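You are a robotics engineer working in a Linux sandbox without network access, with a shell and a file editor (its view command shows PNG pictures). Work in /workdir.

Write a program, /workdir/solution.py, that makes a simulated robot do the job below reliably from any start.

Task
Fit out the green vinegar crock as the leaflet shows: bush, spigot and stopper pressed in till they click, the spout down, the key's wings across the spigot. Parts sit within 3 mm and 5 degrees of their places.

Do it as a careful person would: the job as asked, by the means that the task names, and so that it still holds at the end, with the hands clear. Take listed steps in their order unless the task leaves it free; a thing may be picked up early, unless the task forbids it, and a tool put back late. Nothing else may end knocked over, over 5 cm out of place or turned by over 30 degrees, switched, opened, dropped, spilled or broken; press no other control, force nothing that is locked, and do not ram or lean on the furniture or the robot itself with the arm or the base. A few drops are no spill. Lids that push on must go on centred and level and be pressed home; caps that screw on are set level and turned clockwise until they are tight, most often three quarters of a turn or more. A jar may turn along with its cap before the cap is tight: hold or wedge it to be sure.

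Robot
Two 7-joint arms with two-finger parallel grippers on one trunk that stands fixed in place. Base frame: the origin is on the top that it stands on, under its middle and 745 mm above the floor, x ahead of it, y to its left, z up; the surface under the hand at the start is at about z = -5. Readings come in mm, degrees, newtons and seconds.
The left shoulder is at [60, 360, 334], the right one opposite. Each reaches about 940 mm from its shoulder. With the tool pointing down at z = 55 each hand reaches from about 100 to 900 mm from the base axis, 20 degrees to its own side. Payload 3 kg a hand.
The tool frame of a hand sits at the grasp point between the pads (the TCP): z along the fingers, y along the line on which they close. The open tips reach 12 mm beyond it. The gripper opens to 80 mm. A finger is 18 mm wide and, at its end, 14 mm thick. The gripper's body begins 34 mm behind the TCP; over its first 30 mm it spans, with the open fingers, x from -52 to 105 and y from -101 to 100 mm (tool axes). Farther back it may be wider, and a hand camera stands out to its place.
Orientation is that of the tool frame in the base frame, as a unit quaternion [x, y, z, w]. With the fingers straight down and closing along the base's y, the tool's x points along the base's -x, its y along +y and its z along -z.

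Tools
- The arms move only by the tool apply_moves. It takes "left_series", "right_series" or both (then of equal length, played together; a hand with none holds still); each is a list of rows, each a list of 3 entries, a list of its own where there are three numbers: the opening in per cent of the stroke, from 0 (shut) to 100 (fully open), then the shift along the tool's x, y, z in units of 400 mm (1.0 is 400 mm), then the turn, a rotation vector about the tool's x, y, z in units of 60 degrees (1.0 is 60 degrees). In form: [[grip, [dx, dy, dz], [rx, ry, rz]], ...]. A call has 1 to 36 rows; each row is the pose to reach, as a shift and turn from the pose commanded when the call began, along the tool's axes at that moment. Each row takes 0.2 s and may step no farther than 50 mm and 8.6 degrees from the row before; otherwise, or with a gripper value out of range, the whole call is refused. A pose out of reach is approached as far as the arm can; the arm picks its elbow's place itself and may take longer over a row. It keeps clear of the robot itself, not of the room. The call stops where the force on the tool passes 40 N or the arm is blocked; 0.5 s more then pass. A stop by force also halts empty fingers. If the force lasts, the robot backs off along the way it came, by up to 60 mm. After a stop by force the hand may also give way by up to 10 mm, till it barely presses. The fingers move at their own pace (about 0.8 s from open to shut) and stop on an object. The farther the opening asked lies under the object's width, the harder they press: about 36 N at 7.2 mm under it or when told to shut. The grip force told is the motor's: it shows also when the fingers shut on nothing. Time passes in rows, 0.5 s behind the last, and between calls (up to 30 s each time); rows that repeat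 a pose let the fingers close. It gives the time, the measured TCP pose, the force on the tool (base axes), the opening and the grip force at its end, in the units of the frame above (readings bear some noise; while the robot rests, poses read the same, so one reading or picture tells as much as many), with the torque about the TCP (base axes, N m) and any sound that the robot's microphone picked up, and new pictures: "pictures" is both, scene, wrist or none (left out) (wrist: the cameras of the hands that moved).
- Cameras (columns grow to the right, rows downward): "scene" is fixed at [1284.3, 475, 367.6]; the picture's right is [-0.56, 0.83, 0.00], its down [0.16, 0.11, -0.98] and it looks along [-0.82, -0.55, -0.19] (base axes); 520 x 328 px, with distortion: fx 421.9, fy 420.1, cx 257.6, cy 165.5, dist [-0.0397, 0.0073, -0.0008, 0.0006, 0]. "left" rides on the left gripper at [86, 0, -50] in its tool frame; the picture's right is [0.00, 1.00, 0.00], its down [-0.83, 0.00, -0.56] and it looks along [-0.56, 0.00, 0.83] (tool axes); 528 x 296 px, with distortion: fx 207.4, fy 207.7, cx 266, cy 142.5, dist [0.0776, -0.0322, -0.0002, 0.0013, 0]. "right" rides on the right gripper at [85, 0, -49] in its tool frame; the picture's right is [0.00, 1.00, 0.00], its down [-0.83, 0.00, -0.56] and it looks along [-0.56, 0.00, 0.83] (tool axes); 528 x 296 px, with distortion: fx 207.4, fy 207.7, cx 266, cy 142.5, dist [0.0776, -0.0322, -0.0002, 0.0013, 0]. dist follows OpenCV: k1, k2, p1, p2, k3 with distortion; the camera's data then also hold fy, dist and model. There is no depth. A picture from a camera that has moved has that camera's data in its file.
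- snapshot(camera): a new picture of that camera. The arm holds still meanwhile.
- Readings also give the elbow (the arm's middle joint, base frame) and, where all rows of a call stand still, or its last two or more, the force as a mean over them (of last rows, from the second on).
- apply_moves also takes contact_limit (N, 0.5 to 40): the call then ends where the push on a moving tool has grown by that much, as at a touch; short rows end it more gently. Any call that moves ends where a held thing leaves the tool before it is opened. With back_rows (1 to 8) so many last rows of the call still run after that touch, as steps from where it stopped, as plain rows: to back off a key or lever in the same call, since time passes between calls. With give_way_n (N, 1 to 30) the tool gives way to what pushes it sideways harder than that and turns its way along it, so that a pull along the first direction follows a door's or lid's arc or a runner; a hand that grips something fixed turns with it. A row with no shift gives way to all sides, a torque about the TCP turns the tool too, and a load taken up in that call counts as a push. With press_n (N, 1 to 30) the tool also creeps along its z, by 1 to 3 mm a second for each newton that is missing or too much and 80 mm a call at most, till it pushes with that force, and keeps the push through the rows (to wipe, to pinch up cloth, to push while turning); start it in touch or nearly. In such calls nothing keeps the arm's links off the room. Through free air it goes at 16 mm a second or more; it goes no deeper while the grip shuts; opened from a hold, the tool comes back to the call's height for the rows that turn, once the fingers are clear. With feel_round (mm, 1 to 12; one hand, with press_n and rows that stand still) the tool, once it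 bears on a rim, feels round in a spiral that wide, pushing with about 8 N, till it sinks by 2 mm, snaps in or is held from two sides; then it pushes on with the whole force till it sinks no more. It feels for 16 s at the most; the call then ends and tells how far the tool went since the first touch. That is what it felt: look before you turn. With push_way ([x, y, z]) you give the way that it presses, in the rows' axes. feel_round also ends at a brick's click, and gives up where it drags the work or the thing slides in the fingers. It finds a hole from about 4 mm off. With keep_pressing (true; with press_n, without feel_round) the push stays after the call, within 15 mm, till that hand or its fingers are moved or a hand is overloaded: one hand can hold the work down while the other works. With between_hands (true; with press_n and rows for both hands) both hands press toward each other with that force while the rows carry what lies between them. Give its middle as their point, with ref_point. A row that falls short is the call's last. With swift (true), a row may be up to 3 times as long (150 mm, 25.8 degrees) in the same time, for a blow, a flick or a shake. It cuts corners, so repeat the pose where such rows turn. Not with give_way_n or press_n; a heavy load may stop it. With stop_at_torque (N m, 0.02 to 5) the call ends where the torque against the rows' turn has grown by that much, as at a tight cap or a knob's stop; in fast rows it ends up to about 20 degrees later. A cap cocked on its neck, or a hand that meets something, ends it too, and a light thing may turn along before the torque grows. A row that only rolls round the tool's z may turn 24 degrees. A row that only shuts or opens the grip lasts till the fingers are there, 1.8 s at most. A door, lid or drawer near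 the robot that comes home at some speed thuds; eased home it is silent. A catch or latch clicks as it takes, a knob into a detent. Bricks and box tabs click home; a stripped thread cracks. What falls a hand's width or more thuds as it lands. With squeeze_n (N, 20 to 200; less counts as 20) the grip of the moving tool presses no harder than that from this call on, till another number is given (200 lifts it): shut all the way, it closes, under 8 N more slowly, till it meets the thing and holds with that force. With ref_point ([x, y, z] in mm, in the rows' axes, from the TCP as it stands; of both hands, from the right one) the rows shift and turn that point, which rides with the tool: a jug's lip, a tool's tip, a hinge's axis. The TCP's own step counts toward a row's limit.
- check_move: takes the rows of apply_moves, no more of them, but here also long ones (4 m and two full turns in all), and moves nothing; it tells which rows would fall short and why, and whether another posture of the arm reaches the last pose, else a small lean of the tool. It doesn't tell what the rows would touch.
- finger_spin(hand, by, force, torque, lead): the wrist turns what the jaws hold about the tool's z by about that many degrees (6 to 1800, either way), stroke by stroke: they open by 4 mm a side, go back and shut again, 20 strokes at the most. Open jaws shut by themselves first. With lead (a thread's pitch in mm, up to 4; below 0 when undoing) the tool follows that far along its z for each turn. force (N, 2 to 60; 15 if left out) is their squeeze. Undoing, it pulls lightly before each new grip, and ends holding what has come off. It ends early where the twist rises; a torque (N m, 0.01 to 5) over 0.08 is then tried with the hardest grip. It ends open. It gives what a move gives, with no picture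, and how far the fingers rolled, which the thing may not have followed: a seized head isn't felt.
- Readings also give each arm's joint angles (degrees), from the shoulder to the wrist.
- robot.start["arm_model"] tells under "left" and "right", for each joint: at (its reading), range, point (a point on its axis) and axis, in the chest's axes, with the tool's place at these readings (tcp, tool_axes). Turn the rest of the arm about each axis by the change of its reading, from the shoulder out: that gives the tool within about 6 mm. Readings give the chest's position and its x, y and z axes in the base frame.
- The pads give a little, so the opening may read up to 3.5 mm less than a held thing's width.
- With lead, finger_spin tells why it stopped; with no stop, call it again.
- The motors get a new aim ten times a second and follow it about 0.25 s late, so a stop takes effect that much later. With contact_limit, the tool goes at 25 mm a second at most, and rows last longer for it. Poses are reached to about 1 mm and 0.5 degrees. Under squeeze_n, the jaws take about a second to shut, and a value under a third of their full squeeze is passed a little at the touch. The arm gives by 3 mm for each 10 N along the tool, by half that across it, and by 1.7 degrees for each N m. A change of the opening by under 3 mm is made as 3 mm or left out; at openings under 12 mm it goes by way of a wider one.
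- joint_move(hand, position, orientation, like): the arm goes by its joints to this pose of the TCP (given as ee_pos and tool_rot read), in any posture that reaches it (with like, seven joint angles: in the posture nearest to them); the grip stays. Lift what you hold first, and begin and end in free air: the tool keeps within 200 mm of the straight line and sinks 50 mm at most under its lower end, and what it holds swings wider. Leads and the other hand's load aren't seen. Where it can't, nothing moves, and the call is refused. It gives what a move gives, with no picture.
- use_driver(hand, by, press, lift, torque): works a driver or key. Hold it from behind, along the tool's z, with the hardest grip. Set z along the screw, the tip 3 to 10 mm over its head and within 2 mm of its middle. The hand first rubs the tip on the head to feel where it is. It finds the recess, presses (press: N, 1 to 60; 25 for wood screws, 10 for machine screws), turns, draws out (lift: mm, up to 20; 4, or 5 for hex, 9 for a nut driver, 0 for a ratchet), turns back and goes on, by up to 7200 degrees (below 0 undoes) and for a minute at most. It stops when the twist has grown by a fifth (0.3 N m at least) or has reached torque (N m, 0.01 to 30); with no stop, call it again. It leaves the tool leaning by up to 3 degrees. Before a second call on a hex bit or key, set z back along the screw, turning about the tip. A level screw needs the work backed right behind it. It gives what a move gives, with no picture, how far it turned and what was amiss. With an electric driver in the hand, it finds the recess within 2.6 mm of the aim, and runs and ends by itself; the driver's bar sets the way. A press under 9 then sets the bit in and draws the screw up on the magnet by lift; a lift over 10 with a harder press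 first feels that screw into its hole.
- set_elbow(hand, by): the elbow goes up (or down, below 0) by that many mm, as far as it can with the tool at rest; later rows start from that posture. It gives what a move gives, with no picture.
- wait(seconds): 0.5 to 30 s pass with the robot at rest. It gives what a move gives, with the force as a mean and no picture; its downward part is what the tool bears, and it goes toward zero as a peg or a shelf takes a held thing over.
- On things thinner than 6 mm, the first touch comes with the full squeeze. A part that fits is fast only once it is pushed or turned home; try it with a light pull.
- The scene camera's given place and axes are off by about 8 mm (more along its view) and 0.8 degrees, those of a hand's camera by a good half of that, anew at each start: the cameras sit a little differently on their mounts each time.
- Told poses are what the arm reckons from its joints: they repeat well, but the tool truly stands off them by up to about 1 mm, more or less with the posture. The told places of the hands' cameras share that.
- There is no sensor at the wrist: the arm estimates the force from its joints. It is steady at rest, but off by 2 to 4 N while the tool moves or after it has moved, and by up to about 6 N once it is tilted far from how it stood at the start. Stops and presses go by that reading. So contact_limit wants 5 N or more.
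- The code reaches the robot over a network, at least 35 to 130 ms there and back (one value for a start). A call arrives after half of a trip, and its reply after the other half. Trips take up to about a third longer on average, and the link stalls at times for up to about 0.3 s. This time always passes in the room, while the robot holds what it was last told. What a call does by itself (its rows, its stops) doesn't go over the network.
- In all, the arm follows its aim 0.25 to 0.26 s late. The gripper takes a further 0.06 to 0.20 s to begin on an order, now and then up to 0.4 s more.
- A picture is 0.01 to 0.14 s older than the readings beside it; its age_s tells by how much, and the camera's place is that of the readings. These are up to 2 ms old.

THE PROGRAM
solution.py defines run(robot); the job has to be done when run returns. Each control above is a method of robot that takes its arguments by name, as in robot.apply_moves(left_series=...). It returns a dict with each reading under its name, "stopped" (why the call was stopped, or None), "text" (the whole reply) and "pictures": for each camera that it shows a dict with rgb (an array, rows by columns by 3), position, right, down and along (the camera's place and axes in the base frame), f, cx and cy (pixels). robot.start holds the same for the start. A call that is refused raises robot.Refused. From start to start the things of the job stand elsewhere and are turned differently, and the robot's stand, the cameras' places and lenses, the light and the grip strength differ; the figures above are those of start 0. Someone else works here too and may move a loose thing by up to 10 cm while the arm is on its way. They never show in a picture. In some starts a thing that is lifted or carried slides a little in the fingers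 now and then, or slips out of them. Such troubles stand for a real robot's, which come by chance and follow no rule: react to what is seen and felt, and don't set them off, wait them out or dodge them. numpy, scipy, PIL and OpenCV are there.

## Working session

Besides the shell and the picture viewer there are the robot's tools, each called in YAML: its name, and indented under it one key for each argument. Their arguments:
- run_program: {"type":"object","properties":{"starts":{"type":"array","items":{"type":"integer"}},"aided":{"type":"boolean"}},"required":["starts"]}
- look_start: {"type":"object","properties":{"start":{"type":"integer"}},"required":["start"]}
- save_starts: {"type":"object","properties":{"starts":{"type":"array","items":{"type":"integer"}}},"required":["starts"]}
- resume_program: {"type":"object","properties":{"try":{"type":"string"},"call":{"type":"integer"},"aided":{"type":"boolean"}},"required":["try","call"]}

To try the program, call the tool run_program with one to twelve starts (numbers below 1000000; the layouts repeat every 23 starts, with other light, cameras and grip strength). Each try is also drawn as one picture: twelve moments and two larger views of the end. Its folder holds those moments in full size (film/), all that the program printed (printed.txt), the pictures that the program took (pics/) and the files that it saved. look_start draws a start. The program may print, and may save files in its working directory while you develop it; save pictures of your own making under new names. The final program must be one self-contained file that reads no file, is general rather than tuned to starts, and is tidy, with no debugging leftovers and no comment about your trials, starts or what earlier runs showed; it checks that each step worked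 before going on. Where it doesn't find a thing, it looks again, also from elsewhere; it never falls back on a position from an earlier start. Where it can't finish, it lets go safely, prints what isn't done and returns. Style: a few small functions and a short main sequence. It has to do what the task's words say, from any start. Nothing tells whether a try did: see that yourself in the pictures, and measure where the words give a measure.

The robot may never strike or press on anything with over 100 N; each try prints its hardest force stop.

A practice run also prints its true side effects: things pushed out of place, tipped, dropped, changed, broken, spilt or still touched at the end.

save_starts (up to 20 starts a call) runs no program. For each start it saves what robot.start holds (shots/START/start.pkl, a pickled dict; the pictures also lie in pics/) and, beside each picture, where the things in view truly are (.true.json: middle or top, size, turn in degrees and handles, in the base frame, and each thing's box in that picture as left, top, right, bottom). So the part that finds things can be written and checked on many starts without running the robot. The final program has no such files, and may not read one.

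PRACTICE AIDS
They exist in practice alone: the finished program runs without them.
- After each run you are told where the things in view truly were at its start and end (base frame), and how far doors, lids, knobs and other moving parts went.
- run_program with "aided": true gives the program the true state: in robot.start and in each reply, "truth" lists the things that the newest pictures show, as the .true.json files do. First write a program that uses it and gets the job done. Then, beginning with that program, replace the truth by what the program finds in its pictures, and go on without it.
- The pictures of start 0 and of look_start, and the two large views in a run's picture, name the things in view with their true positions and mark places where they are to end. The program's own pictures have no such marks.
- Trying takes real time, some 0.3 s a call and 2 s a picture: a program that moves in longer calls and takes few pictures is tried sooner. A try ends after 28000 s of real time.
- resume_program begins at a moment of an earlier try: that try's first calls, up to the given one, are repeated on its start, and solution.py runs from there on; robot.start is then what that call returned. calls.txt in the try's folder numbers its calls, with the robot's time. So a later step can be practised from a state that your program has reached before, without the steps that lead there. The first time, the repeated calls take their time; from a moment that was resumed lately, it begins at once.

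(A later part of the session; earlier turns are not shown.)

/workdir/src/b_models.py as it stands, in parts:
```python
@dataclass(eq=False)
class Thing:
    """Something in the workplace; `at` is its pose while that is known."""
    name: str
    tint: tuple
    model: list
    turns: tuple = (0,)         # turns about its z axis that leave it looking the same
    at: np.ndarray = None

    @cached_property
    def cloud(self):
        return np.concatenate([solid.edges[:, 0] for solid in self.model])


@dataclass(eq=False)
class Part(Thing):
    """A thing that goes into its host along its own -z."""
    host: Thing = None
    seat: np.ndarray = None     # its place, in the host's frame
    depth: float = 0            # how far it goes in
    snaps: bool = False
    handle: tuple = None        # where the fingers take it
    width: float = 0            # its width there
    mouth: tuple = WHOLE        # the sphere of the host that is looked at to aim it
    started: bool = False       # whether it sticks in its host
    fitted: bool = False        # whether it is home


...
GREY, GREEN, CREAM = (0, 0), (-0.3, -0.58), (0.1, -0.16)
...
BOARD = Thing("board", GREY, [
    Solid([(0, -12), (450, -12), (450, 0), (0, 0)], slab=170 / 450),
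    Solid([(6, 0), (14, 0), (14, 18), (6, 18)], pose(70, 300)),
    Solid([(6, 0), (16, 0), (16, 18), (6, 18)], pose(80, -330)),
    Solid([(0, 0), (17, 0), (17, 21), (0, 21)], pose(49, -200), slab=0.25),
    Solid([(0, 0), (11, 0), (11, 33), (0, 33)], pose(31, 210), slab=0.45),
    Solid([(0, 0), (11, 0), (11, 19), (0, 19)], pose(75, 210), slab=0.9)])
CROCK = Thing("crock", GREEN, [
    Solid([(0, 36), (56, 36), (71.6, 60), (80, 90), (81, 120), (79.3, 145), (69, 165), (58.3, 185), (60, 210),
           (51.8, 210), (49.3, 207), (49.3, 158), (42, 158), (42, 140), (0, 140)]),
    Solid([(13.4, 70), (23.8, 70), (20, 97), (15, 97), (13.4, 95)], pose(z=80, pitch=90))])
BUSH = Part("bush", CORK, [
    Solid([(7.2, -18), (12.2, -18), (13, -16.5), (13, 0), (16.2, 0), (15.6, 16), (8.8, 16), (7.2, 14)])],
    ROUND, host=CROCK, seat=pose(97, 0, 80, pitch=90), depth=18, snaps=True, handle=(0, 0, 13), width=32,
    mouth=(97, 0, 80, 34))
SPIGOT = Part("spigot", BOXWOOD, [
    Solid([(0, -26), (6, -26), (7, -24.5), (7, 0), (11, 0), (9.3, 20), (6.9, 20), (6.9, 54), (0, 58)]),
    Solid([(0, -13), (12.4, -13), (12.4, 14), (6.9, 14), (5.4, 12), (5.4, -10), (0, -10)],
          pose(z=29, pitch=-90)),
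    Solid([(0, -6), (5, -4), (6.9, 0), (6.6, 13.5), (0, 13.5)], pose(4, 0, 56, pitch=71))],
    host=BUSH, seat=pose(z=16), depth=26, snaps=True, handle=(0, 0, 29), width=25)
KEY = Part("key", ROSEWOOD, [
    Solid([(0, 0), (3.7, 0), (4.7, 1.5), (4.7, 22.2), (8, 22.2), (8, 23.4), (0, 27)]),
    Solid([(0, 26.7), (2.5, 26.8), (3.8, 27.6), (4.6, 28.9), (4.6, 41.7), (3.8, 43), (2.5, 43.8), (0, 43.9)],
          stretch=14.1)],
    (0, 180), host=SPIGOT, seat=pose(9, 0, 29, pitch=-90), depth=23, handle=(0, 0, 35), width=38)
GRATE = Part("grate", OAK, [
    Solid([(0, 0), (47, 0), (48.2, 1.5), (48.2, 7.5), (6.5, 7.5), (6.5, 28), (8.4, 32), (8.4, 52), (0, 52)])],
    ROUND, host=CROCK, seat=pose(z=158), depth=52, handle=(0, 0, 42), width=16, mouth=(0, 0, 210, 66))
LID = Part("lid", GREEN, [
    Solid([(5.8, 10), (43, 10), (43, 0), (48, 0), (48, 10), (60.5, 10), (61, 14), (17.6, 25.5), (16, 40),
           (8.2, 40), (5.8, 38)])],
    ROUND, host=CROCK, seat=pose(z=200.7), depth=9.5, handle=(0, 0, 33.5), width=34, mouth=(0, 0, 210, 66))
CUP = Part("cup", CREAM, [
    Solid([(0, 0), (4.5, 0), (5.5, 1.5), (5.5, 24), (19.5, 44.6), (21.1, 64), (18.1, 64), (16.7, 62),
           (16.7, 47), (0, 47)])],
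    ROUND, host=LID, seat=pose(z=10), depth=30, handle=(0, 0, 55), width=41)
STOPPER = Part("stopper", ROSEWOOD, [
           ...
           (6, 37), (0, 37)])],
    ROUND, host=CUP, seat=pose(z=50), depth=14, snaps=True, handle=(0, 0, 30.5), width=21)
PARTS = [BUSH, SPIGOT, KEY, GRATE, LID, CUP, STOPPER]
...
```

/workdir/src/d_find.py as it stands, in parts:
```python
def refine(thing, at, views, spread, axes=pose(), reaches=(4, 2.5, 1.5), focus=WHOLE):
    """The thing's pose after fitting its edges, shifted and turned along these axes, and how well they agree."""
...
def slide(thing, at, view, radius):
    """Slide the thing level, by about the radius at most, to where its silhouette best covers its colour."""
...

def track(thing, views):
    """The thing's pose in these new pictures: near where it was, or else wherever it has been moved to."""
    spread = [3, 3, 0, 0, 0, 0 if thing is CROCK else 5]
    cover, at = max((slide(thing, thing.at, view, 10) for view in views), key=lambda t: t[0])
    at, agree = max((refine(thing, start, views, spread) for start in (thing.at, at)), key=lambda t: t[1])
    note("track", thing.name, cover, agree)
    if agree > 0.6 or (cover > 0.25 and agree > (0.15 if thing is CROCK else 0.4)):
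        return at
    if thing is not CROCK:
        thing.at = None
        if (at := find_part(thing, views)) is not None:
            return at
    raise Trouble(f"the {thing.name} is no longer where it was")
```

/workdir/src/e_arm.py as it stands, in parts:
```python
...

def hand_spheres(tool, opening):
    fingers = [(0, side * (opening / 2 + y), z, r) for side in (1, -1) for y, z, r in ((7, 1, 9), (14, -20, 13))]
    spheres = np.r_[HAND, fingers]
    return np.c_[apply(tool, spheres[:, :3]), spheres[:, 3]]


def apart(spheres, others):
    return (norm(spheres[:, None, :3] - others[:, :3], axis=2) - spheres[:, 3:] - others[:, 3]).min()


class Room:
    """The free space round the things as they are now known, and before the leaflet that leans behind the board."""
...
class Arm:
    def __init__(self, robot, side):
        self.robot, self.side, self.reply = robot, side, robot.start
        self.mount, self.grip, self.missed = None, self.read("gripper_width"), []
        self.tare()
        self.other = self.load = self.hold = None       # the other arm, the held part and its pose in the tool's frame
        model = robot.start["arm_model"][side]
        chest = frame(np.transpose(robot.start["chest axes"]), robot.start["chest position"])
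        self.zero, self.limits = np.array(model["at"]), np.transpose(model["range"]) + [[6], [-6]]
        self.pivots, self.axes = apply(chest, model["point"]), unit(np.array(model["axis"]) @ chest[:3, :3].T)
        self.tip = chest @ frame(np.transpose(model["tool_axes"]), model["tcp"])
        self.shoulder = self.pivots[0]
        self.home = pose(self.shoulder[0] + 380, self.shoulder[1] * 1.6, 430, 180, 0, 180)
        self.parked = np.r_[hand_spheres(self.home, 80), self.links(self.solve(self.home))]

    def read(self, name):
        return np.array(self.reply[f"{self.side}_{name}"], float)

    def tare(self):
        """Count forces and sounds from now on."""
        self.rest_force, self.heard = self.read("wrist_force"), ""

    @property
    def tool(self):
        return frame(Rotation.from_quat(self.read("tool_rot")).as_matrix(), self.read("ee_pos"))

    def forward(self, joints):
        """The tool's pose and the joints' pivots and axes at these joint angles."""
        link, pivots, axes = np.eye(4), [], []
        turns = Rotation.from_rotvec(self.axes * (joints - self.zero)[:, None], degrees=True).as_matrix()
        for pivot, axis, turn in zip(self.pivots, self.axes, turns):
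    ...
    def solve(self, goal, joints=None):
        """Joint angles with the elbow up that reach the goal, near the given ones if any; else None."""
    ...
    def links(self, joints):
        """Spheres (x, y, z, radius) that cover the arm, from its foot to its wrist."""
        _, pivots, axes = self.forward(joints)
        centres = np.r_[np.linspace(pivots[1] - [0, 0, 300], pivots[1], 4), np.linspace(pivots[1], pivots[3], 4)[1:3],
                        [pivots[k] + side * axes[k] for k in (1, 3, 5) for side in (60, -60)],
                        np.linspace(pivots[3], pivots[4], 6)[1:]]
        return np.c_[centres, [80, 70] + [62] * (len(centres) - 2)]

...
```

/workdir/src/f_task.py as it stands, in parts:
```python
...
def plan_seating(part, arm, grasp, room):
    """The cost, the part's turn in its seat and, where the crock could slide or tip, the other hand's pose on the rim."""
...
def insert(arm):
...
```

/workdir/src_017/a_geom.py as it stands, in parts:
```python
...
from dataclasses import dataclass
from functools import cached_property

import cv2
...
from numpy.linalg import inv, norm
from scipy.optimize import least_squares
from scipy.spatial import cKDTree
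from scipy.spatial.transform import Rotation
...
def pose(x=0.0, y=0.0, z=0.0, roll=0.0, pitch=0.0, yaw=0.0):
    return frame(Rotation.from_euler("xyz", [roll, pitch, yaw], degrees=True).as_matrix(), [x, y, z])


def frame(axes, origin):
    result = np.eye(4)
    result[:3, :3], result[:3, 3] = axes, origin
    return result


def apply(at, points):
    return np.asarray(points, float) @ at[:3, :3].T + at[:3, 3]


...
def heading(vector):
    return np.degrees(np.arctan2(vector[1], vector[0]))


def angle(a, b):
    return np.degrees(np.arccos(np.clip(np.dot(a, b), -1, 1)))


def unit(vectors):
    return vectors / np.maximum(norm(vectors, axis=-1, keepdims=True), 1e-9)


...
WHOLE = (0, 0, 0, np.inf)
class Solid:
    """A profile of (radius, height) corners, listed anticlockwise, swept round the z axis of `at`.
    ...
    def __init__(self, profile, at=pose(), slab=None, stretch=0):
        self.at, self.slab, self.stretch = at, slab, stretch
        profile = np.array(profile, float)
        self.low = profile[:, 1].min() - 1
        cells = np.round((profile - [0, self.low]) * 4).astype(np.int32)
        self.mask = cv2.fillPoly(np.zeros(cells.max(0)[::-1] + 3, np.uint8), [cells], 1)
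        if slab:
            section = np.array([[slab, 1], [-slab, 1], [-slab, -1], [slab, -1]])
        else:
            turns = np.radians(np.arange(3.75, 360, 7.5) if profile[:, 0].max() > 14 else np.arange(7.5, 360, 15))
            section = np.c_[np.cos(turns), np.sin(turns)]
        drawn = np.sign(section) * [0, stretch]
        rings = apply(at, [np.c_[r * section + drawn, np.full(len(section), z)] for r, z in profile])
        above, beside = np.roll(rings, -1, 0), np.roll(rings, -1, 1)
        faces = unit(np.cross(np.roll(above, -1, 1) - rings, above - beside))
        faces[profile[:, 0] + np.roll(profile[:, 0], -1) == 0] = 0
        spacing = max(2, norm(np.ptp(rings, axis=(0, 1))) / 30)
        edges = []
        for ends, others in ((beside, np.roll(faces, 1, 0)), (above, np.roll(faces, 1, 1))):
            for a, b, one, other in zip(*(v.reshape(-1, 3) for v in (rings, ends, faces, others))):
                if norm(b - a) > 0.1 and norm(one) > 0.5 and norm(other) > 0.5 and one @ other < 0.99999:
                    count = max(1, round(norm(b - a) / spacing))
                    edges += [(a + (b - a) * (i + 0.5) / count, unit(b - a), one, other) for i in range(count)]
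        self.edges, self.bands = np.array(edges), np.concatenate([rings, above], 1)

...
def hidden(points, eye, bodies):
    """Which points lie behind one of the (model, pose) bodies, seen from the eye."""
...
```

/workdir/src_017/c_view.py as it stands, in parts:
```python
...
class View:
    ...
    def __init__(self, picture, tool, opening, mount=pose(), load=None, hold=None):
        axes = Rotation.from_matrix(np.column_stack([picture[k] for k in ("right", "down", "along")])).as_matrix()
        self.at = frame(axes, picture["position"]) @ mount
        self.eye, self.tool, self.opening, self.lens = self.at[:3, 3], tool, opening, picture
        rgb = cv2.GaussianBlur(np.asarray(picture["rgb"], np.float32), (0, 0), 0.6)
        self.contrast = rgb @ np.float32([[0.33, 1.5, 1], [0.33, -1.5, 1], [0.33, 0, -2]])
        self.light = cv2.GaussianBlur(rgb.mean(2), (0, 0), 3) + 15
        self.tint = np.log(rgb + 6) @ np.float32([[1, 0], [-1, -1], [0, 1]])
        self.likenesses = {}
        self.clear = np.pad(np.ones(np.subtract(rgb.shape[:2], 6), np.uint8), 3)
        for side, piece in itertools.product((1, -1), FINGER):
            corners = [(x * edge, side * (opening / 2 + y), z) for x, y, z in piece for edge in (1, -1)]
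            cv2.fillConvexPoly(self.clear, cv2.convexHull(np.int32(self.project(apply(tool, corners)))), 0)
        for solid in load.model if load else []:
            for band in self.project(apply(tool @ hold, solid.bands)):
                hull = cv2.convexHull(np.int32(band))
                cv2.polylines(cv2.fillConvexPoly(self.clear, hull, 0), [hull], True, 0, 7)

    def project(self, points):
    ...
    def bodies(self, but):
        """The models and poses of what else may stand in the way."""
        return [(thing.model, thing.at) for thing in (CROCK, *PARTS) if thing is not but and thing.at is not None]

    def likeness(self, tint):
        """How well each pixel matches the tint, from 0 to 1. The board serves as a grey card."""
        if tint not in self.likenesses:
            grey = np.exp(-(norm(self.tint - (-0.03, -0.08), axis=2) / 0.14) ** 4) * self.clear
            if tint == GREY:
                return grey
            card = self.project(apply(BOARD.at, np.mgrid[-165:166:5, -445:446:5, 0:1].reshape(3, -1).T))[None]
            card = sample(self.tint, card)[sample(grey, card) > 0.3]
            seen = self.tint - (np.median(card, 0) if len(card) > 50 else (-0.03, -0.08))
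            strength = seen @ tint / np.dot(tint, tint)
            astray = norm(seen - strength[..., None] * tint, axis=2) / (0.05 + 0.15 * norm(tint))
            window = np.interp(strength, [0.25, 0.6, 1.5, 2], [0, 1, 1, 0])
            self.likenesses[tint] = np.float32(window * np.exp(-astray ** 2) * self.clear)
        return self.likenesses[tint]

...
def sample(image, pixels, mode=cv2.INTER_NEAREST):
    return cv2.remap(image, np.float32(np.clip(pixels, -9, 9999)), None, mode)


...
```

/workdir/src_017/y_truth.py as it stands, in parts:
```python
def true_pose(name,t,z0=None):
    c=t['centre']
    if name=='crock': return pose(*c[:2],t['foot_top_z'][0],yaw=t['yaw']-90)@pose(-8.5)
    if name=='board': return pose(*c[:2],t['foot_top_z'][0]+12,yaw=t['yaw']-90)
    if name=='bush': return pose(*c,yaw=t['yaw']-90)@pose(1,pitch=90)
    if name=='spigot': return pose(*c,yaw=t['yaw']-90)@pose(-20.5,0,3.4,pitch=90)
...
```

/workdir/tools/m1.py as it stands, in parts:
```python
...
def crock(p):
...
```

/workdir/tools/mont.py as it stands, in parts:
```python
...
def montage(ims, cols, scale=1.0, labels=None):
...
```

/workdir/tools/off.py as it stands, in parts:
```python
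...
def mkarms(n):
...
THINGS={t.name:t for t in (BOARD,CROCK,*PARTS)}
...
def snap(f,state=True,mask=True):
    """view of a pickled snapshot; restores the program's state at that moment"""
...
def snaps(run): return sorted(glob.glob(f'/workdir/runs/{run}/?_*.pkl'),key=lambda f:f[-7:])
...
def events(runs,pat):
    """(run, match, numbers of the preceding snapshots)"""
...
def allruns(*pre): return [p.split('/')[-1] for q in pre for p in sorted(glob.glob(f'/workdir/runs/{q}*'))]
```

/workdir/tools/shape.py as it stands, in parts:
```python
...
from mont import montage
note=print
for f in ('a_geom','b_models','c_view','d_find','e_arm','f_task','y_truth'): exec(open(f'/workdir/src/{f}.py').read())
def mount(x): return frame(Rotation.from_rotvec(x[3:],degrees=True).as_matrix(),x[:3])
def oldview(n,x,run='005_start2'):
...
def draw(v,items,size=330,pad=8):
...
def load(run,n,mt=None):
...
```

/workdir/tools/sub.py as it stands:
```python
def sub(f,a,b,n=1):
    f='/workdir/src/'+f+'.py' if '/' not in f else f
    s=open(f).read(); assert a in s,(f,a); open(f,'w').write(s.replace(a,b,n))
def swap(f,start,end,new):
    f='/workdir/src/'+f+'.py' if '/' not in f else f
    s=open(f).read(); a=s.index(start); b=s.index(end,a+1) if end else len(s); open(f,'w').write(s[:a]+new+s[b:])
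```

```bash
cd /workdir && cat > /tmp/t.py <<'EOF'
exec(open('/workdir/tools/off.py').read())
ims=[];lb=[]
for run,m,ns in events(allruns('022'),r'# track (?!crock)(\w+) (\S+) (\S+)'):
    if float(m[2])>0.15 and float(m[3])>0.5: continue
    v=snap(f'{run}:{ns[-1]}'); t=THINGS[m[1]]
    if t.name not in v.truth or angle(unit(t.at[:3,3]-v.eye),v.at[:3,2])>40: continue
    cover,at=slide(t,t.at,v,10)
    at,agree=max((refine(t,s,[v],[3,3,0,0,0,5]) for s in (t.at,at)),key=lambda t:t[1])
    px=v.project(apply(at,t.cloud.mean(0)+0.5*(t.cloud-t.cloud.mean(0))))[None]
    print(run,ns[-1],t.name,m[2],m[3],(at-true_pose(t.name,v.truth[t.name]))[:3,3],np.median(sample(v.tint,px)[0],0),np.median(sample(np.float32(v.lens['rgb']),px)[0],0))
    ims.append(draw(v,[(t.model,at)],250)); lb.append(f'{run[9:]}:{ns[-1]}')
cv2.imwrite('/workdir/v/f2.png',montage(ims,5,1,lb))
EOF
OMP_NUM_THREADS=1 python3 /tmp/t.py
```

```text
022_start1 32 cup 0.5 0.28 [ 0.44 -1.9   4.28] [ 0.05 -0.11] [228. 216. 190.]
022_start12 135 spigot 0.63 0.3 [15.35 -4.42  3.67] [ 0.27 -0.62] [171. 130.  67.]
022_start12 138 spigot 0.08 0.09 [ -54.87 -197.09  -46.32] [ 0.05 -0.13] [109. 104.  90.]
022_start12 142 spigot 0.02 0.1 [138.12  62.25 -46.32] [ 0.06 -0.21] [68. 63. 49.]
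022_start2 148 key 0.08 0.71 [-1.88  1.05  1.36] [ 0.39 -0.46] [32. 20. 10.]
022_start2 150 key 0.06 0.57 [-2.01  1.4   1.36] [ 0.41 -0.51] [29. 18.  8.]
022_start4 165 key 0.13 0.76 [-0.97  1.56 -0.43] [ 0.49 -0.59] [28. 15.  5.]
022_start4 217 grate 0.87 0.47 [-0.35  0.34  0.17] [ 0.33 -0.68] [87. 60. 28.]
022_start4 246 lid 0.74 0.48 [0.29 0.44 0.17] [-0.41 -0.77] [58. 90. 38.]
022_start5 167 key 0.14 0.77 [ 0.86 -0.42  0.6 ] [ 0.51 -0.65] [30.5 16.   5. ]
022_start5 215 grate 0.68 0.22 [-40.29  37.64   0.5 ] [ 0.32 -0.63] [110.  78.  39.]
022_start6 90 spigot 0.79 0.36 [ 2.34 -1.35  1.25] [ 0.18 -0.59] [103.  85.  47.]
```

View /workdir/v/f2.png

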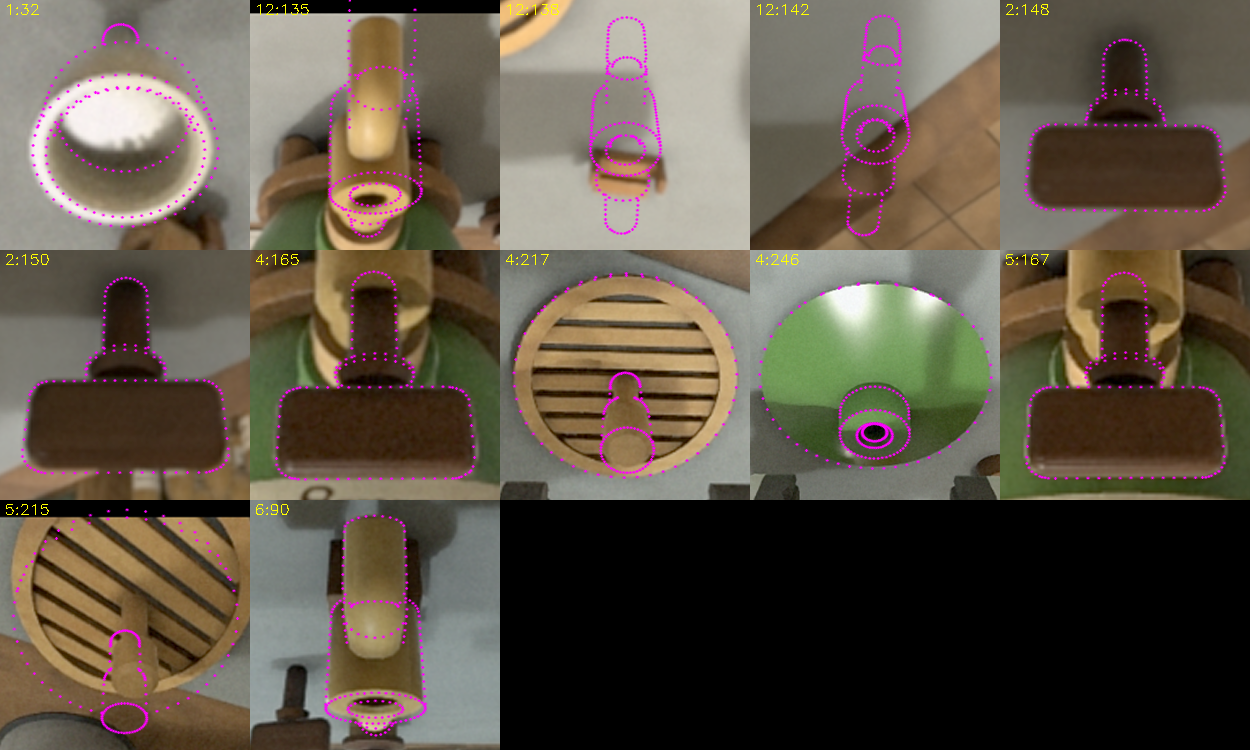

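```bash
cd /workdir && grep -E '^# (mount|board|crock|CHECK close|track crock)' runs/022_start1/log.txt; cat > /tmp/t.py <<'EOF'
exec(open('/workdir/tools/off.py').read())
for run,m,ns in events(allruns('022'),r'# CHECK aim (\w+)'):
    vs=[snap(f'{run}:{n}') for n in ns[-2:]]; t=THINGS[m[1]]; part=vs[0].ld
    tp=true_pose(t.name,vs[0].truth[t.name]); st=frame(t.at[:3,:3],[*tp[:2,3],t.at[2,3]])
    a,g=refine(t,st,vs,[4,4,0,0,0,2],focus=part.mouth); b,h=refine(t,st,vs,[4,4,4,0,0,2],focus=part.mouth)
    print(run[9:],vs[0].side[0],part.name.ljust(7),(a-tp)[:3,3].round(1),round(g,2),'  ',(b-tp)[:3,3].round(1),round(h,2))
v=snap('022_start1:25'); at,ag=refine(CROCK, track(CROCK, [v]), [v], [5, 5, 5, 0, 0, 5]); tp=true_pose('crock',v.truth['crock']); print((CROCK.at-tp)[:3,3],(at-tp)[:3,3],ag); b,h=refine(CROCK,tp,[v],[5,5,5,0,0,5]); print((b-tp)[:3,3],h)
cv2.imwrite('/workdir/v/f2.png',montage([draw(v,[(CROCK.model,a)],500) for a in (at,b)],2,1,['a','b']))
EOF
OMP_NUM_THREADS=1 python3 /tmp/t.py
```

```text
# mount [-2.42  1.61  0.41  0.    0.    0.19] 1.61 1.0
# mount [-0.39 -0.84  2.5   0.   -0.   -0.66] 1.47 1.27
# board 0.44
# crock 1.5
# track crock 0.61 0.33
# CHECK close crock err [-1.1  0.4  4.3] yaw -0.5 tilt 90 0.32
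10 r bush    [ 0.1 -0.9  0.6] 0.7    [-0.  -0.5 -0.4] 0.72
10 r spigot  [ 2.5 -0.7  0.6] 0.68    [ 1.2 -0.4 -0.1] 0.74
10 r key     [0.8 0.7 0.2] 0.15    [-2.2  1.6 -2.8] 0.3
12 r bush    [0.1 0.1 1.1] 0.53    [0.1 0.3 0.5] 0.55
12 l spigot  [-0.1  0.1  1.1] 0.58    [ 1.7 -0.4  2. ] 0.65
2 r bush    [-0.5 -1.8  1.4] 0.65    [-0.6 -1.5  0.4] 0.66
2 l spigot  [ 1.8 -0.7  1.4] 0.66    [ 0.4 -0.4  0.4] 0.72
4 r bush    [-1.1  1.1  0.2] 0.61    [-1.1  1.1  0. ] 0.6
4 r spigot  [0.9 1.3 0.2] 0.68    [1.  1.2 0.2] 0.68
4 l key     [-1.3  0.8  0.8] 0.75    [-1.2  0.6  0.1] 0.75
4 l grate   [-0.8  1.3  0.2] 0.78    [-0.7  1.3 -0.3] 0.8
4 l lid     [-0.8  0.1  0.2] 0.81    [-0.8  0.1 -0.2] 0.81
4 l cup     [-1.  -1.1 -0.1] 0.72    [-0.8 -0.8 -0.9] 0.74
4 l stopper [-0.2  0.5 -0.1] 0.71    [-0.2  0.3 -0.6] 0.71
5 r bush    [ 0.6 -2.   0.5] 0.67    [ 0.5 -1.4  0.2] 0.63
5 r spigot  [ 0.5 -1.8  0.5] 0.75    [ 0.3 -1.6  0.4] 0.75
5 l key     [-0.6  0.2  0.1] 0.77    [-0.9  0.4 -0.4] 0.76
6 r bush    [-0.4 -0.6  1.6] 0.66    [-0.   0.1  0.2] 0.73
9 r bush    [2.5 1.6 0.7] 0.52    [ 0.7  0.6 -0.5] 0.61
9 r spigot  [ 2.9 -0.1  0.7] 0.56    [ 0.8  0.4 -0.8] 0.72Traceback (most recent call last):
  File "/tmp/t.py", line 7, in <module>
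    v=snap('022_start1:25'); at,ag=refine(CROCK, track(CROCK, [v]), [v], [5, 5, 5, 0, 0, 5]); tp=true_pose('crock',v.truth['crock']); print((CROCK.at-tp)[:3,3],(at-tp)[:3,3],ag); b,h=refine(CROCK,tp,[v],[5,5,5,0,0,5]); print((b-tp)[:3,3],h)
  File "<string>", line 25, in snap
IndexError: list index out of range
```

```bash
cd /workdir && cat > /tmp/t.py <<'EOF'
exec(open('/workdir/tools/off.py').read())
D=[]; rng=np.random.default_rng(0)
for run in allruns('022'):
    for f in snaps(run)[7:]:
        v=snap(f)
        if BOARD.at is None: continue
        rgb=cv2.GaussianBlur(np.float32(v.lens['rgb']),(0,0),0.6)
        card=v.project(apply(BOARD.at, np.mgrid[-165:166:5, -445:446:5, 0:1].reshape(3, -1).T))[None]
        card=sample(rgb,card)[sample(v.likeness(GREY),card)>0.3]
        if len(card)<50: continue
        card=card[rng.integers(0,len(card),300)]
        for t in (CROCK,*PARTS):
            if t.name not in v.truth or t is v.ld or (t is GRATE and t.started): continue
            at=true_pose(t.name,v.truth[t.name]); c=apply(at,t.cloud.mean(0))
            if angle(unit(c-v.eye),v.at[:3,2])>38: continue
            if hidden(apply(at,t.cloud[::25]),v.eye,v.bodies(t)).mean()>0.1: continue
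            m=np.zeros_like(v.clear)
            for s in t.model:
                for b in v.project(apply(at,s.bands)): cv2.fillConvexPoly(m,cv2.convexHull(np.int32(b.round())),1)
            m=cv2.erode(m,np.ones((3,3)))*v.clear
            if m.sum()>20:
                px=rgb[m>0]; D.append((t.name,run,v.n,px[rng.integers(0,len(px),200)],card))
pickle.dump(D,open('/tmp/tints.pkl','wb'))
EOF
OMP_NUM_THREADS=1 python3 /tmp/t.py; cat > /tmp/t2.py <<'EOF'
import pickle,numpy as np
np.set_printoptions(suppress=True,precision=2,linewidth=200)
D=pickle.load(open('/tmp/tints.pkl','rb')); M=np.float32([[1,0],[-1,-1],[0,1]])
for off in (6,14,24):
    print('offset',off,'board',np.percentile([np.median(np.log(d[4]+off)@M,0) for d in D],[2,50,98],axis=0).tolist().__repr__()[:0],np.percentile([np.median(np.log(d[4]+off)@M,0) for d in D],[2,50,98],axis=0).ravel())
    for name in 'crock lid bush spigot grate key stopper cup'.split():
        T=np.array([np.median(np.log(d[3]+off)@M,0)-np.median(np.log(d[4]+off)@M,0) for d in D if d[0]==name]); m=np.median(T,0)
        s=T@m/(m@m); a=T@[m[1],-m[0]]/np.linalg.norm(m)/(0.05+0.15*np.linalg.norm(m))
        print('  ',name.ljust(8),len(T),m,'strength',np.percentile(s,[0,5,95,100]),'astray',np.percentile(a,[0,5,95,100]))
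EOF
python3 /tmp/t2.py
```

```text
offset 6 board  [-0.09 -0.13 -0.03 -0.07  0.03 -0.02]
   crock    48 [-0.28 -0.65] strength [0.72 0.74 1.1  1.12] astray [-0.56 -0.27  0.44  0.52]
   lid      42 [-0.32 -0.62] strength [0.63 0.81 1.08 1.1 ] astray [-0.29 -0.23  0.1   0.22]
   bush     35 [ 0.28 -0.4 ] strength [0.93 0.94 1.25 1.44] astray [-0.3  -0.15  0.13  0.19]
   spigot   60 [ 0.25 -0.53] strength [0.86 0.89 1.13 1.2 ] astray [-0.21 -0.16  0.09  0.12]
   grate    26 [ 0.31 -0.46] strength [0.89 0.9  1.05 1.07] astray [-0.14 -0.12  4.7   6.41]
   key      56 [ 0.27 -0.22] strength [0.42 0.55 1.68 2.08] astray [-0.58 -0.43  2.23  7.45]
   stopper  83 [ 0.27 -0.21] strength [0.42 0.7  1.32 1.53] astray [-0.48 -0.33  0.66  2.07]
   cup      21 [ 0.08 -0.15] strength [0.69 0.94 1.25 3.1 ] astray [-0.14 -0.1   0.17  9.62]
offset 14 board  [-0.08 -0.12 -0.02 -0.06  0.02 -0.02]
   crock    48 [-0.23 -0.55] strength [0.63 0.75 1.11 1.13] astray [-0.35 -0.17  0.48  0.59]
   lid      42 [-0.29 -0.56] strength [0.58 0.79 1.08 1.1 ] astray [-0.23 -0.22  0.1   0.22]
   bush     35 [ 0.26 -0.36] strength [0.95 0.96 1.07 1.25] astray [-0.22 -0.15  0.11  0.12]
   spigot   60 [ 0.23 -0.47] strength [0.89 0.9  1.11 1.14] astray [-0.18 -0.16  0.11  0.14]
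   grate    26 [ 0.29 -0.4 ] strength [0.72 0.75 1.06 1.09] astray [-0.14 -0.1   4.05  5.47]
   key      56 [ 0.23 -0.17] strength [0.49 0.54 1.52 1.78] astray [-0.45 -0.34  2.05  7.3 ]
   stopper  83 [ 0.23 -0.16] strength [0.43 0.74 1.33 1.44] astray [-0.34 -0.26  0.37  2.19]
   cup      21 [ 0.08 -0.14] strength [0.68 0.94 1.23 2.69] astray [-0.18 -0.12  0.13  8.19]
offset 24 board  [-0.07 -0.11 -0.02 -0.06  0.02 -0.02]
   crock    48 [-0.2  -0.45] strength [0.62 0.75 1.19 1.22] astray [-0.33 -0.2   0.35  0.42]
   lid      42 [-0.26 -0.5 ] strength [0.57 0.78 1.08 1.09] astray [-0.24 -0.17  0.11  0.19]
   bush     35 [ 0.24 -0.33] strength [0.93 0.95 1.05 1.12] astray [-0.29 -0.21  0.09  0.1 ]
   spigot   60 [ 0.21 -0.42] strength [0.9  0.92 1.08 1.11] astray [-0.22 -0.17  0.14  0.16]
   grate    26 [ 0.27 -0.36] strength [0.59 0.65 1.08 1.09] astray [-0.18 -0.16  3.47  4.64]
   key      56 [ 0.2  -0.12] strength [0.29 0.52 1.38 1.58] astray [-0.26 -0.21  1.95  6.9 ]
   stopper  83 [ 0.2  -0.12] strength [0.43 0.8  1.29 1.49] astray [-0.31 -0.19  0.33  2.22]
   cup      21 [ 0.07 -0.13] strength [0.69 0.89 1.2  2.37] astray [-0.21 -0.14  0.08  6.93]
```

```bash
cd /workdir && cp -r src src_022 && cat > /tmp/t.py <<'EOF'
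exec(open('/workdir/tools/off.py').read())
import matplotlib; matplotlib.use('Agg'); import matplotlib.pyplot as plt
v=snap(snaps('022_start9')[-1]); L,Rr=mkarms(9)
L.load,L.hold=KEY,v.hold
c,turn,rim=plan_seating(KEY,L,inv(L.hold),Room(KEY)); print(c,rim[:3,3],rim[:3,2],rim[:3,0])
g=pose(z=45)@CROCK.at@rim; q=Rr.solve(g); print(q)
ql=np.array([26,45,20,75,-5,80,-150.]); SL=np.r_[hand_spheres(L.forward(ql)[0],80),L.links(ql)]; SR=np.r_[hand_spheres(g,40),Rr.links(q)]
print(apart(SL,SR))
fig,ax=plt.subplots(1,2,figsize=(11,5.5))
for a,(i,j) in zip(ax,((0,1),(0,2))):
    for S,c in ((SL,'b'),(SR,'r'),(Rr.parked,'y')):
        for s in S: a.add_patch(plt.Circle((s[i],s[j]),s[3],color=c,alpha=.2))
    P=apply(CROCK.at,CROCK.cloud); a.plot(P[:,i],P[:,j],'g,'); a.set_aspect('equal'); a.autoscale()
plt.tight_layout(); plt.savefig('/workdir/v/f2.png',dpi=80)
EOF
OMP_NUM_THREADS=1 python3 /tmp/t.py
```

```text
Traceback (most recent call last):
  File "/tmp/t.py", line 2, in <module>
    import matplotlib; matplotlib.use('Agg'); import matplotlib.pyplot as plt
    ^^^^^^^^^^^^^^^^^
ModuleNotFoundError: No module named 'matplotlib'
```

View /workdir/v/f2.png

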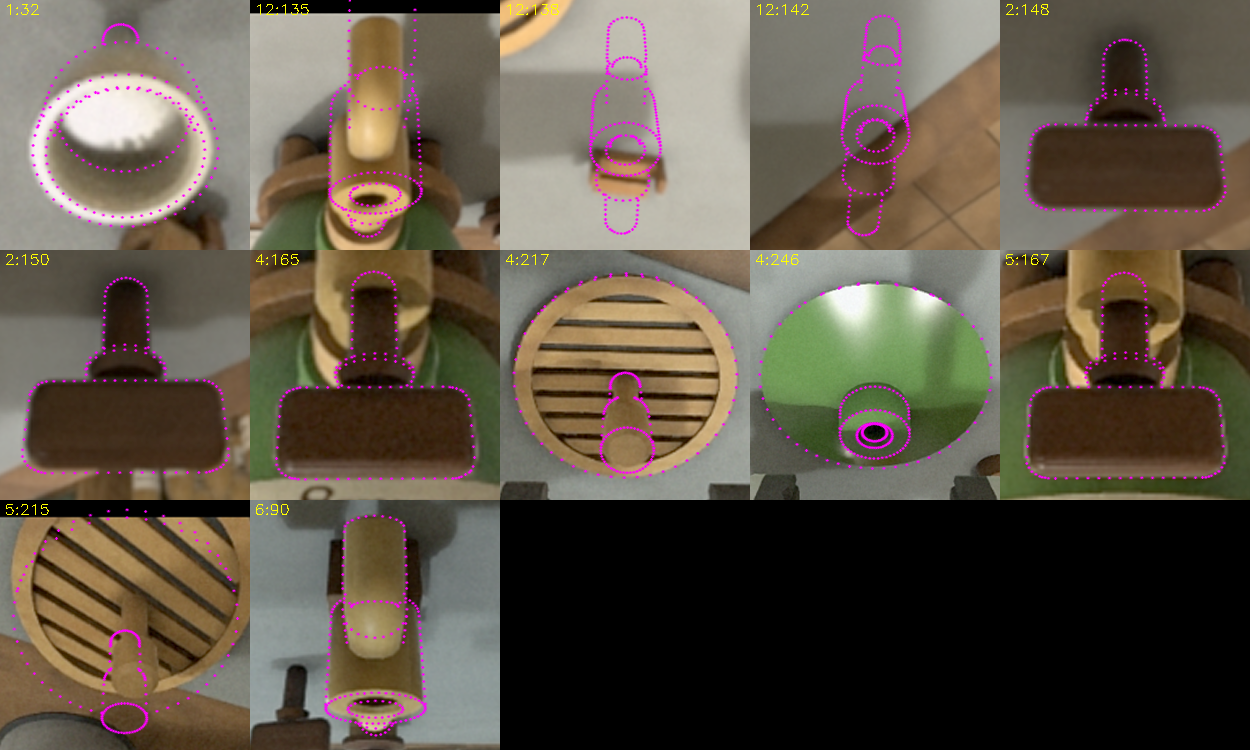

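```bash
cd /workdir && cat >> tools/off.py <<'EOF'
def plot(sets,out='/workdir/v/f3.png'):
    im=np.full((480,1000,3),255,np.uint8)
    for f in (lambda p:(int(270-p[1]*.38),int(400-p[0]*.38)),lambda p:(int(640+p[0]*.38),int(400-p[2]*.38))):
        for t in (BOARD,CROCK,*PARTS):
            if t.at is not None:
                for p in apply(t.at,t.cloud[::3]): cv2.circle(im,f(p),0,(0,120,0))
        for S,c in zip(sets,((255,0,0),(0,0,255),(0,170,200),(150,150,150))):
            for s in S: cv2.circle(im,f(s),int(s[3]*.38),c,1,cv2.LINE_AA)
    cv2.imwrite(out,im)
EOF
python3 - <<'EOF'
s=open('/tmp/t.py').read().replace("import matplotlib; matplotlib.use('Agg'); import matplotlib.pyplot as plt\n",'')
s=s[:s.index('fig,ax')]+"plot([SL,SR,Rr.parked,np.r_[Rr.links(np.array([-31,-39,41,133,18,70,12.])),hand_spheres(Rr.forward(np.array([-31,-39,41,133,18,70,12.]))[0],40)]])\n"
open('/tmp/t.py','w').write(s)
EOF
OMP_NUM_THREADS=1 python3 /tmp/t.py; grep '^140 ' runs/022_start9/log.txt | cut -c130-600
```

```text
158.79911740002535 [ -0.  -54.5 202. ] [ 0.26  0.   -0.97] [-0.97  0.   -0.26]
[ 31.74 -17.83   6.36 153.59 -16.87  36.    65.27]
38.21610829426703
and out of reach, approached as far as the arm can: row 11 (row 11: the arm would meet the other arm; short by 24.0 mm and 1.0 degrees)
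```

View /workdir/v/f3.png

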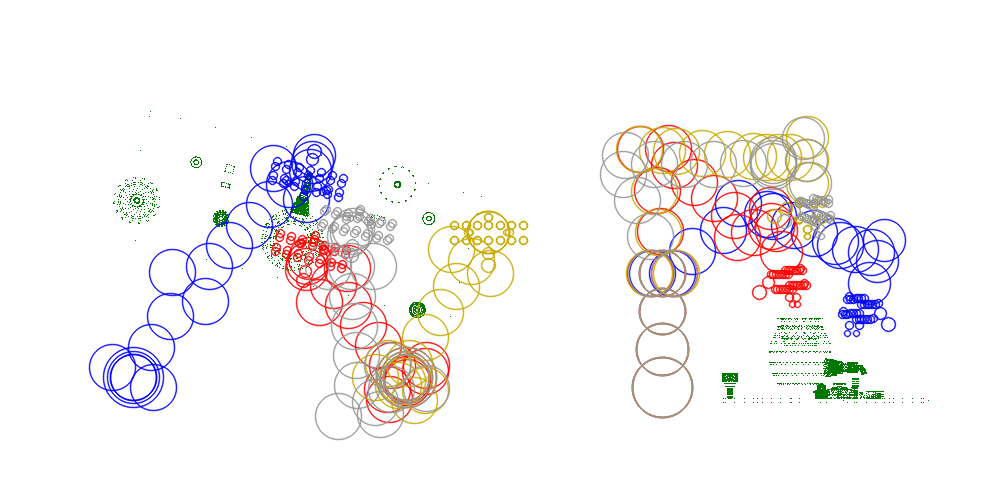

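```bash
cd /workdir && cat > /tmp/e.py <<'EOF'
import sys; sys.path.insert(0,'/workdir/tools')
from sub import *
# ---- geometry
sub('a_geom','from functools import cached_property\n','')
sub('a_geom','from scipy.optimize import least_squares\n','')
sub('/workdir/tools/shape.py','note=print\n','note=print\nfrom scipy.optimize import least_squares\n')
sub('a_geom','''        self.at, self.slab, self.stretch = at, slab, stretch
        profile = np.array(profile, float)
''','''        profile = np.array(profile, float)
        self.profile, self.at, self.slab, self.stretch = profile, at, slab, stretch
''')
sub('a_geom','@cached_property','@property')
swap('a_geom' if 'class Part' in open('/workdir/src/a_geom.py').read() else 'b_models','@dataclass(eq=False)\nclass Part','# Tints','''@dataclass(eq=False)
class Part(Thing):
    """A thing that goes into its seat along its own -z. Once fitted, it counts as a piece of the crock."""
    seat: np.ndarray = None     # its place, in the crock's frame
    mouth: tuple = None         # the sphere of the crock that is looked at to aim it
    depth: float = 0            # how far it goes in
    snaps: bool = False
    handle: tuple = None        # where the fingers take it
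    width: float = 0            # its width there
    started: bool = False       # whether it sticks in its hole
    fitted: bool = False        # whether it is home


''') if False else None
EOF
grep -n "class Part\|class Thing\|cached_property\|# Tints" src/*.py
```

```text
src/a_geom.py:9:from functools import cached_property
src/b_models.py:2:class Thing:
src/b_models.py:10:    @cached_property
src/b_models.py:16:class Part(Thing):
src/b_models.py:29:# Tints as log(red / green) and log(blue / green), taken from the board's.
```

```bash
cd /workdir && cat > /tmp/e.py <<'EOF'
import sys; sys.path.insert(0,'/workdir/tools')
from sub import *
sub('a_geom','from functools import cached_property\n','')
sub('a_geom','from scipy.optimize import least_squares\n','')
sub('/workdir/tools/shape.py','note=print\n','note=print\nfrom scipy.optimize import least_squares\n')
sub('a_geom','''        self.at, self.slab, self.stretch = at, slab, stretch
        profile = np.array(profile, float)
''','''        profile = np.array(profile, float)
        self.profile, self.at, self.slab, self.stretch = profile, at, slab, stretch
''')
sub('b_models','@cached_property','@property')
swap('b_models','class Part','ROUND =','''class Part(Thing):
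    """A thing that goes into its seat along its own -z. Once fitted, it counts as a piece of the crock."""
    seat: np.ndarray = None     # its place, in the crock's frame
    mouth: tuple = None         # the sphere of the crock that is looked at to aim it
    depth: float = 0            # how far it goes in
    snaps: bool = False
    handle: float = 0           # how far up its axis the fingers take it
    width: float = 0            # its width there
    started: bool = False       # whether it sticks in its hole
    fitted: bool = False        # whether it is home


# Tints as log(red / green) and log(blue / green), taken from the board's.
GREY, GREEN, CREAM = (0, 0), (-0.26, -0.54), (0.09, -0.15)
CORK, BOXWOOD, OAK, ROSEWOOD = (0.25, -0.35), (0.23, -0.47), (0.29, -0.4), (0.25, -0.2)
''')
swap('b_models','CROCK = Thing','BUSH = ','''CROCK = Thing("crock", GREEN, [
    Solid([(0, 36), (56, 36), (71.6, 60.5), (80, 90), (81, 120), (79.3, 145.5), (69, 165.5), (58.3, 185.5), (60, 210.4),
           (51.8, 210.4), (49.3, 207.4), (49.3, 158), (42, 158), (42, 140), (0, 140)]),
    Solid([(13.4, 70), (23.8, 70), (20, 97), (15, 97), (13.4, 95)], pose(z=80, pitch=90))])
''')
sub('b_models','''ROUND, host=CROCK, seat=pose(97, 0, 80, pitch=90), depth=18, snaps=True, handle=(0, 0, 13), width=32,
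    mouth=(97, 0, 80, 34))''','ROUND, seat=pose(97, 0, 80, pitch=90), mouth=(97, 0, 80, 34), depth=18, snaps=True, handle=13, width=32)')
sub('b_models','host=BUSH, seat=pose(z=16), depth=26, snaps=True, handle=(0, 0, 29)','seat=pose(113, 0, 80, pitch=90), mouth=(113, 0, 80, 28), depth=26, snaps=True, handle=29')
sub('b_models','host=SPIGOT, seat=pose(9, 0, 29, pitch=-90), depth=23, handle=(0, 0, 35)','seat=pose(142, 0, 71), mouth=(146, 0, 82, 38), depth=23, handle=35')
sub('b_models','host=CROCK, seat=pose(z=158), depth=52, handle=(0, 0, 42), width=16, mouth=(0, 0, 210, 66))','seat=pose(z=158), mouth=(0, 0, 210, 66), depth=52, handle=42, width=16)')
sub('b_models','host=CROCK, seat=pose(z=200.7), depth=9.5, handle=(0, 0, 33.5), width=34, mouth=(0, 0, 210, 66))','seat=pose(z=200.7), mouth=(0, 0, 210, 66), depth=9.5, handle=33.5, width=34)')
sub('b_models','host=LID, seat=pose(z=10), depth=30, handle=(0, 0, 55)','seat=pose(z=210.7), mouth=(0, 0, 238, 26), depth=30, handle=55')
sub('b_models','host=CUP, seat=pose(z=50), depth=14, snaps=True, handle=(0, 0, 30.5)','seat=pose(z=260.7), mouth=(0, 0, 270, 32), depth=14, snaps=True, handle=30.5')
# ---- seeing
sub('c_view','np.log(rgb + 6) @','np.log(rgb + 14) @')
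sub('c_view','(-0.03, -0.08), axis=2) / 0.14','(-0.025, -0.07), axis=2) / 0.125')
sub('c_view','else (-0.03, -0.08))','else (-0.025, -0.07))')
swap('d_find','def track(','','''def measure(thing, starts, views, focus=WHOLE):
    """The best fit from any of these poses, with the height free, and how well it agrees."""
    return max((refine(thing, at, views, [4, 4, 2, 0, 0, 3], reaches=(7, 4, 2.5, 1.5), focus=focus) for at in starts),
               key=lambda fit: fit[1])


def around(at, radius):
    return [at] + [pose(*side * radius * axis) @ at for axis in np.eye(3) for side in (1, -1)]


def track(part, views):
    """The part's pose in these pictures if it is still about where it was; else None."""
    at, agree = measure(part, around(part.at, 3) + [slide(part, part.at, view, 12)[1] for view in views], views)
    cover = max(slide(part, at, view, 0)[0] for view in views)
    note("track", part.name, cover, agree)
    return at if agree + cover / 3 > 0.5 else None


def track_crock(views, focus=WHOLE):
    """Measure the crock anew, first as a whole and then by the piece in focus."""
    at, _ = measure(CROCK, around(CROCK.at, 5), views)
    at, agree = measure(CROCK, [CROCK.at] + [at @ pose(yaw=yaw) for yaw in (0, -2.5, 2.5, -5, 5)], views, focus)
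    check(CROCK, "aim", agree, (at - CROCK.at)[:3, 3], at=at)
    if agree < 0.35:
        raise Lost("the crock is not where it was")
    CROCK.at = at

''')
sub('e_arm','''def hand_spheres''','''class Lost(Trouble):
    """The crock has to be looked for."""


def hand_spheres''')
sub('e_arm','''        self.other = self.load = self.hold = None       # the other arm, the held part and its pose in the tool's frame
''','''        self.other = self.load = self.hold = None       # the other arm, the held part and its pose in the tool's frame
        self.origin = self.seen = None                  # where the part was taken from and how it first looked in the hand
''')
EOF
python3 /tmp/e.py; cat > /tmp/t.py <<'EOF'
exec(open('/workdir/tools/off.py').read())
import time
note=lambda *a:None; base=CROCK.model[:]; rng=np.random.default_rng(0)
def check(t,l,agree,*a,**k):
    global AG; AG=agree
for run,m,ns in events(allruns('022'),r'# CHECK aim (\w+)'):
    vs=[snap(f'{run}:{n}') for n in ns[-2:]]; part=vs[0].ld
    tp=true_pose('crock',vs[0].truth['crock']); CROCK.model=base[:]
    for p in PARTS[:PARTS.index(part)]:
        p.at=None; CROCK.model+=[Solid(s.profile,p.seat@s.at,s.slab,s.stretch) for s in p.model]
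    o=[]; t0=time.time()
    for k in range(4):
        CROCK.at=tp@pose(*rng.uniform(-6,6,2),rng.uniform(-2,2),yaw=rng.uniform(-5,5)) if k<3 else tp@pose(yaw=rng.uniform(0,360))@pose(40)
        if k==3: CROCK.at[:3,:3]=tp[:3,:3]
        try: track_crock(vs,part.mouth); e=inv(tp)@CROCK.at; o.append(f'{(apply(e,part.mouth[:3])-part.mouth[:3]).round(1)} {heading(e[:3,0]):.1f} {AG:.2f}')
        except Trouble: o.append(f'lost {AG:.2f}')
    print(run[9:],part.name,' | '.join(o),round((time.time()-t0)/4,1))
EOF
OMP_NUM_THREADS=1 python3 /tmp/t.py
```

```text
Traceback (most recent call last):
  File "/tmp/t.py", line 15, in <module>
    try: track_crock(vs,part.mouth); e=inv(tp)@CROCK.at; o.append(f'{(apply(e,part.mouth[:3])-part.mouth[:3]).round(1)} {heading(e[:3,0]):.1f} {AG:.2f}')
         ~~~~~~~~~~~^^^^^^^^^^^^^^^
  File "<string>", line 116, in track_crock
  File "<string>", line 12, in check
NameError: name '_spy' is not defined
```

```bash
cd /workdir && sed -i 's/^for run,m,ns in events/shape.note=note; shape.check=check\nfor run,m,ns in events/' /tmp/t.py && OMP_NUM_THREADS=1 python3 /tmp/t.py | tr -s ' '
```

```text
10 bush [-0.1 -1.3 -0.6] -0.5 0.72 | [-0.1 -1.2 -0.9] -0.5 0.70 | [-0. -1.4 -0.4] -0.7 0.72 | lost 0.03 0.7
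10 spigot [ 1.9 0.3 -0.1] 2.0 0.79 | [1.9 0.4 0.4] 0.2 0.63 | [ 1.9 0.3 -0.1] 1.9 0.79 | lost 0.24 0.9
10 key [ 0.5 -1.9 -0.1] -0.8 0.73 | [ 0.5 -1.9 -0.1] -0.8 0.73 | [ 0.5 -1.9 -0.1] -0.8 0.73 | lost 0.10 1.2
12 bush [0. 0.9 0.4] 0.5 0.56 | [0. 0.8 0.5] 0.3 0.55 | [0. 0.9 0.4] 0.4 0.55 | lost 0.15 0.7
12 spigot [ 2.6 -0.1 2.1] -1.1 0.69 | [ 2.7 -0.3 2.1] -4.2 0.69 | [ 2.7 -0.1 2.1] -0.6 0.70 | lost 0.23 0.9
2 bush [-0.3 -0.9 0.3] 0.4 0.68 | [-0.3 -1. 0.3] 0.4 0.68 | [-0.3 -1. 0.4] 0.4 0.67 | lost 0.07 0.7
2 spigot [ 0.2 -0.6 0.3] -1.3 0.74 | [ 0.3 -0.6 0.4] -1.3 0.73 | lost 0.31 | lost 0.28 0.8
4 bush [-1.6 1. -0. ] 0.8 0.59 | [-0.9 -0.3 1.9] 3.3 0.38 | [-1.6 1. 0.2] 0.9 0.62 | lost 0.04 0.7
4 spigot [0.1 2. 0.2] 0.3 0.72 | [-0. 1.8 0.2] -1.9 0.74 | [-0.1 1.8 0.2] -1.8 0.74 | lost 0.29 0.8
4 key [-0.8 -0.2 -0.7] 0.1 0.74 | [-0.8 -0.2 -0.7] 0.2 0.73 | [-0.6 -0.3 -0.8] 0.0 0.76 | lost 0.15 1.1
4 grate [-1.4 0.3 -0.7] 1.8 0.83 | [-1.4 0.3 -0.7] 4.7 0.81 | [-1.4 0.3 -0.7] 2.8 0.81 | lost 0.09 1.2
4 lid [-0.6 -0.6 -0.5] -3.8 0.84 | [-0.6 -0.6 -0.5] -3.8 0.81 | [-0.6 -0.6 -0.5] -3.8 0.80 | lost 0.25 1.4
4 cup [-0.7 0.4 -0.2] 1.6 0.75 | [-0.7 0.5 -0.2] 1.8 0.75 | [-0.7 0.4 -0.2] 1.8 0.74 | lost 0.10 1.5
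4 stopper [-1.1 1.8 -0.3] -0.9 0.72 | [-1.1 1.8 -0.3] -1.0 0.71 | [-1.1 1.8 -0.3] -0.9 0.72 | lost 0.12 1.7
5 bush [ 1.4 -0.4 0.2] 0.0 0.64 | [ 1.4 -0.4 0.2] 0.1 0.66 | [ 1.4 -0.4 0.2] 0.0 0.65 | lost 0.26 0.7
5 spigot [ 1.5 -0.9 0.4] -0.0 0.82 | [ 1.5 -0.9 0.4] -0.1 0.82 | [ 1.5 -0.9 0.5] 0.3 0.82 | lost 0.25 0.8
5 key [-0.6 -1.5 -0.3] -0.1 0.76 | [-0.6 -1.5 -0.3] -0.2 0.76 | [-0.6 -1.5 -0.3] -0.0 0.75 | lost 0.10 1.2
6 bush [-0.1 0.2 0.1] 0.0 0.73 | [-0.1 0.2 0.1] 0.0 0.73 | [-0.1 0.2 0.1] 0.0 0.73 | lost 0.05 0.7
9 bush [ 0.2 0.6 -0.7] 0.2 0.68 | [ 0.1 0.6 -0.7] -0.0 0.68 | [ 0.1 0.6 -0.7] 0.3 0.69 | lost 0.28 0.7
9 spigot [ 1.7 1.1 -0.9] 1.3 0.74 | [ 1.9 1. -0.8] -1.2 0.75 | [ 1.9 1. -0.8] -1.0 0.76 | lost 0.26 0.8
```

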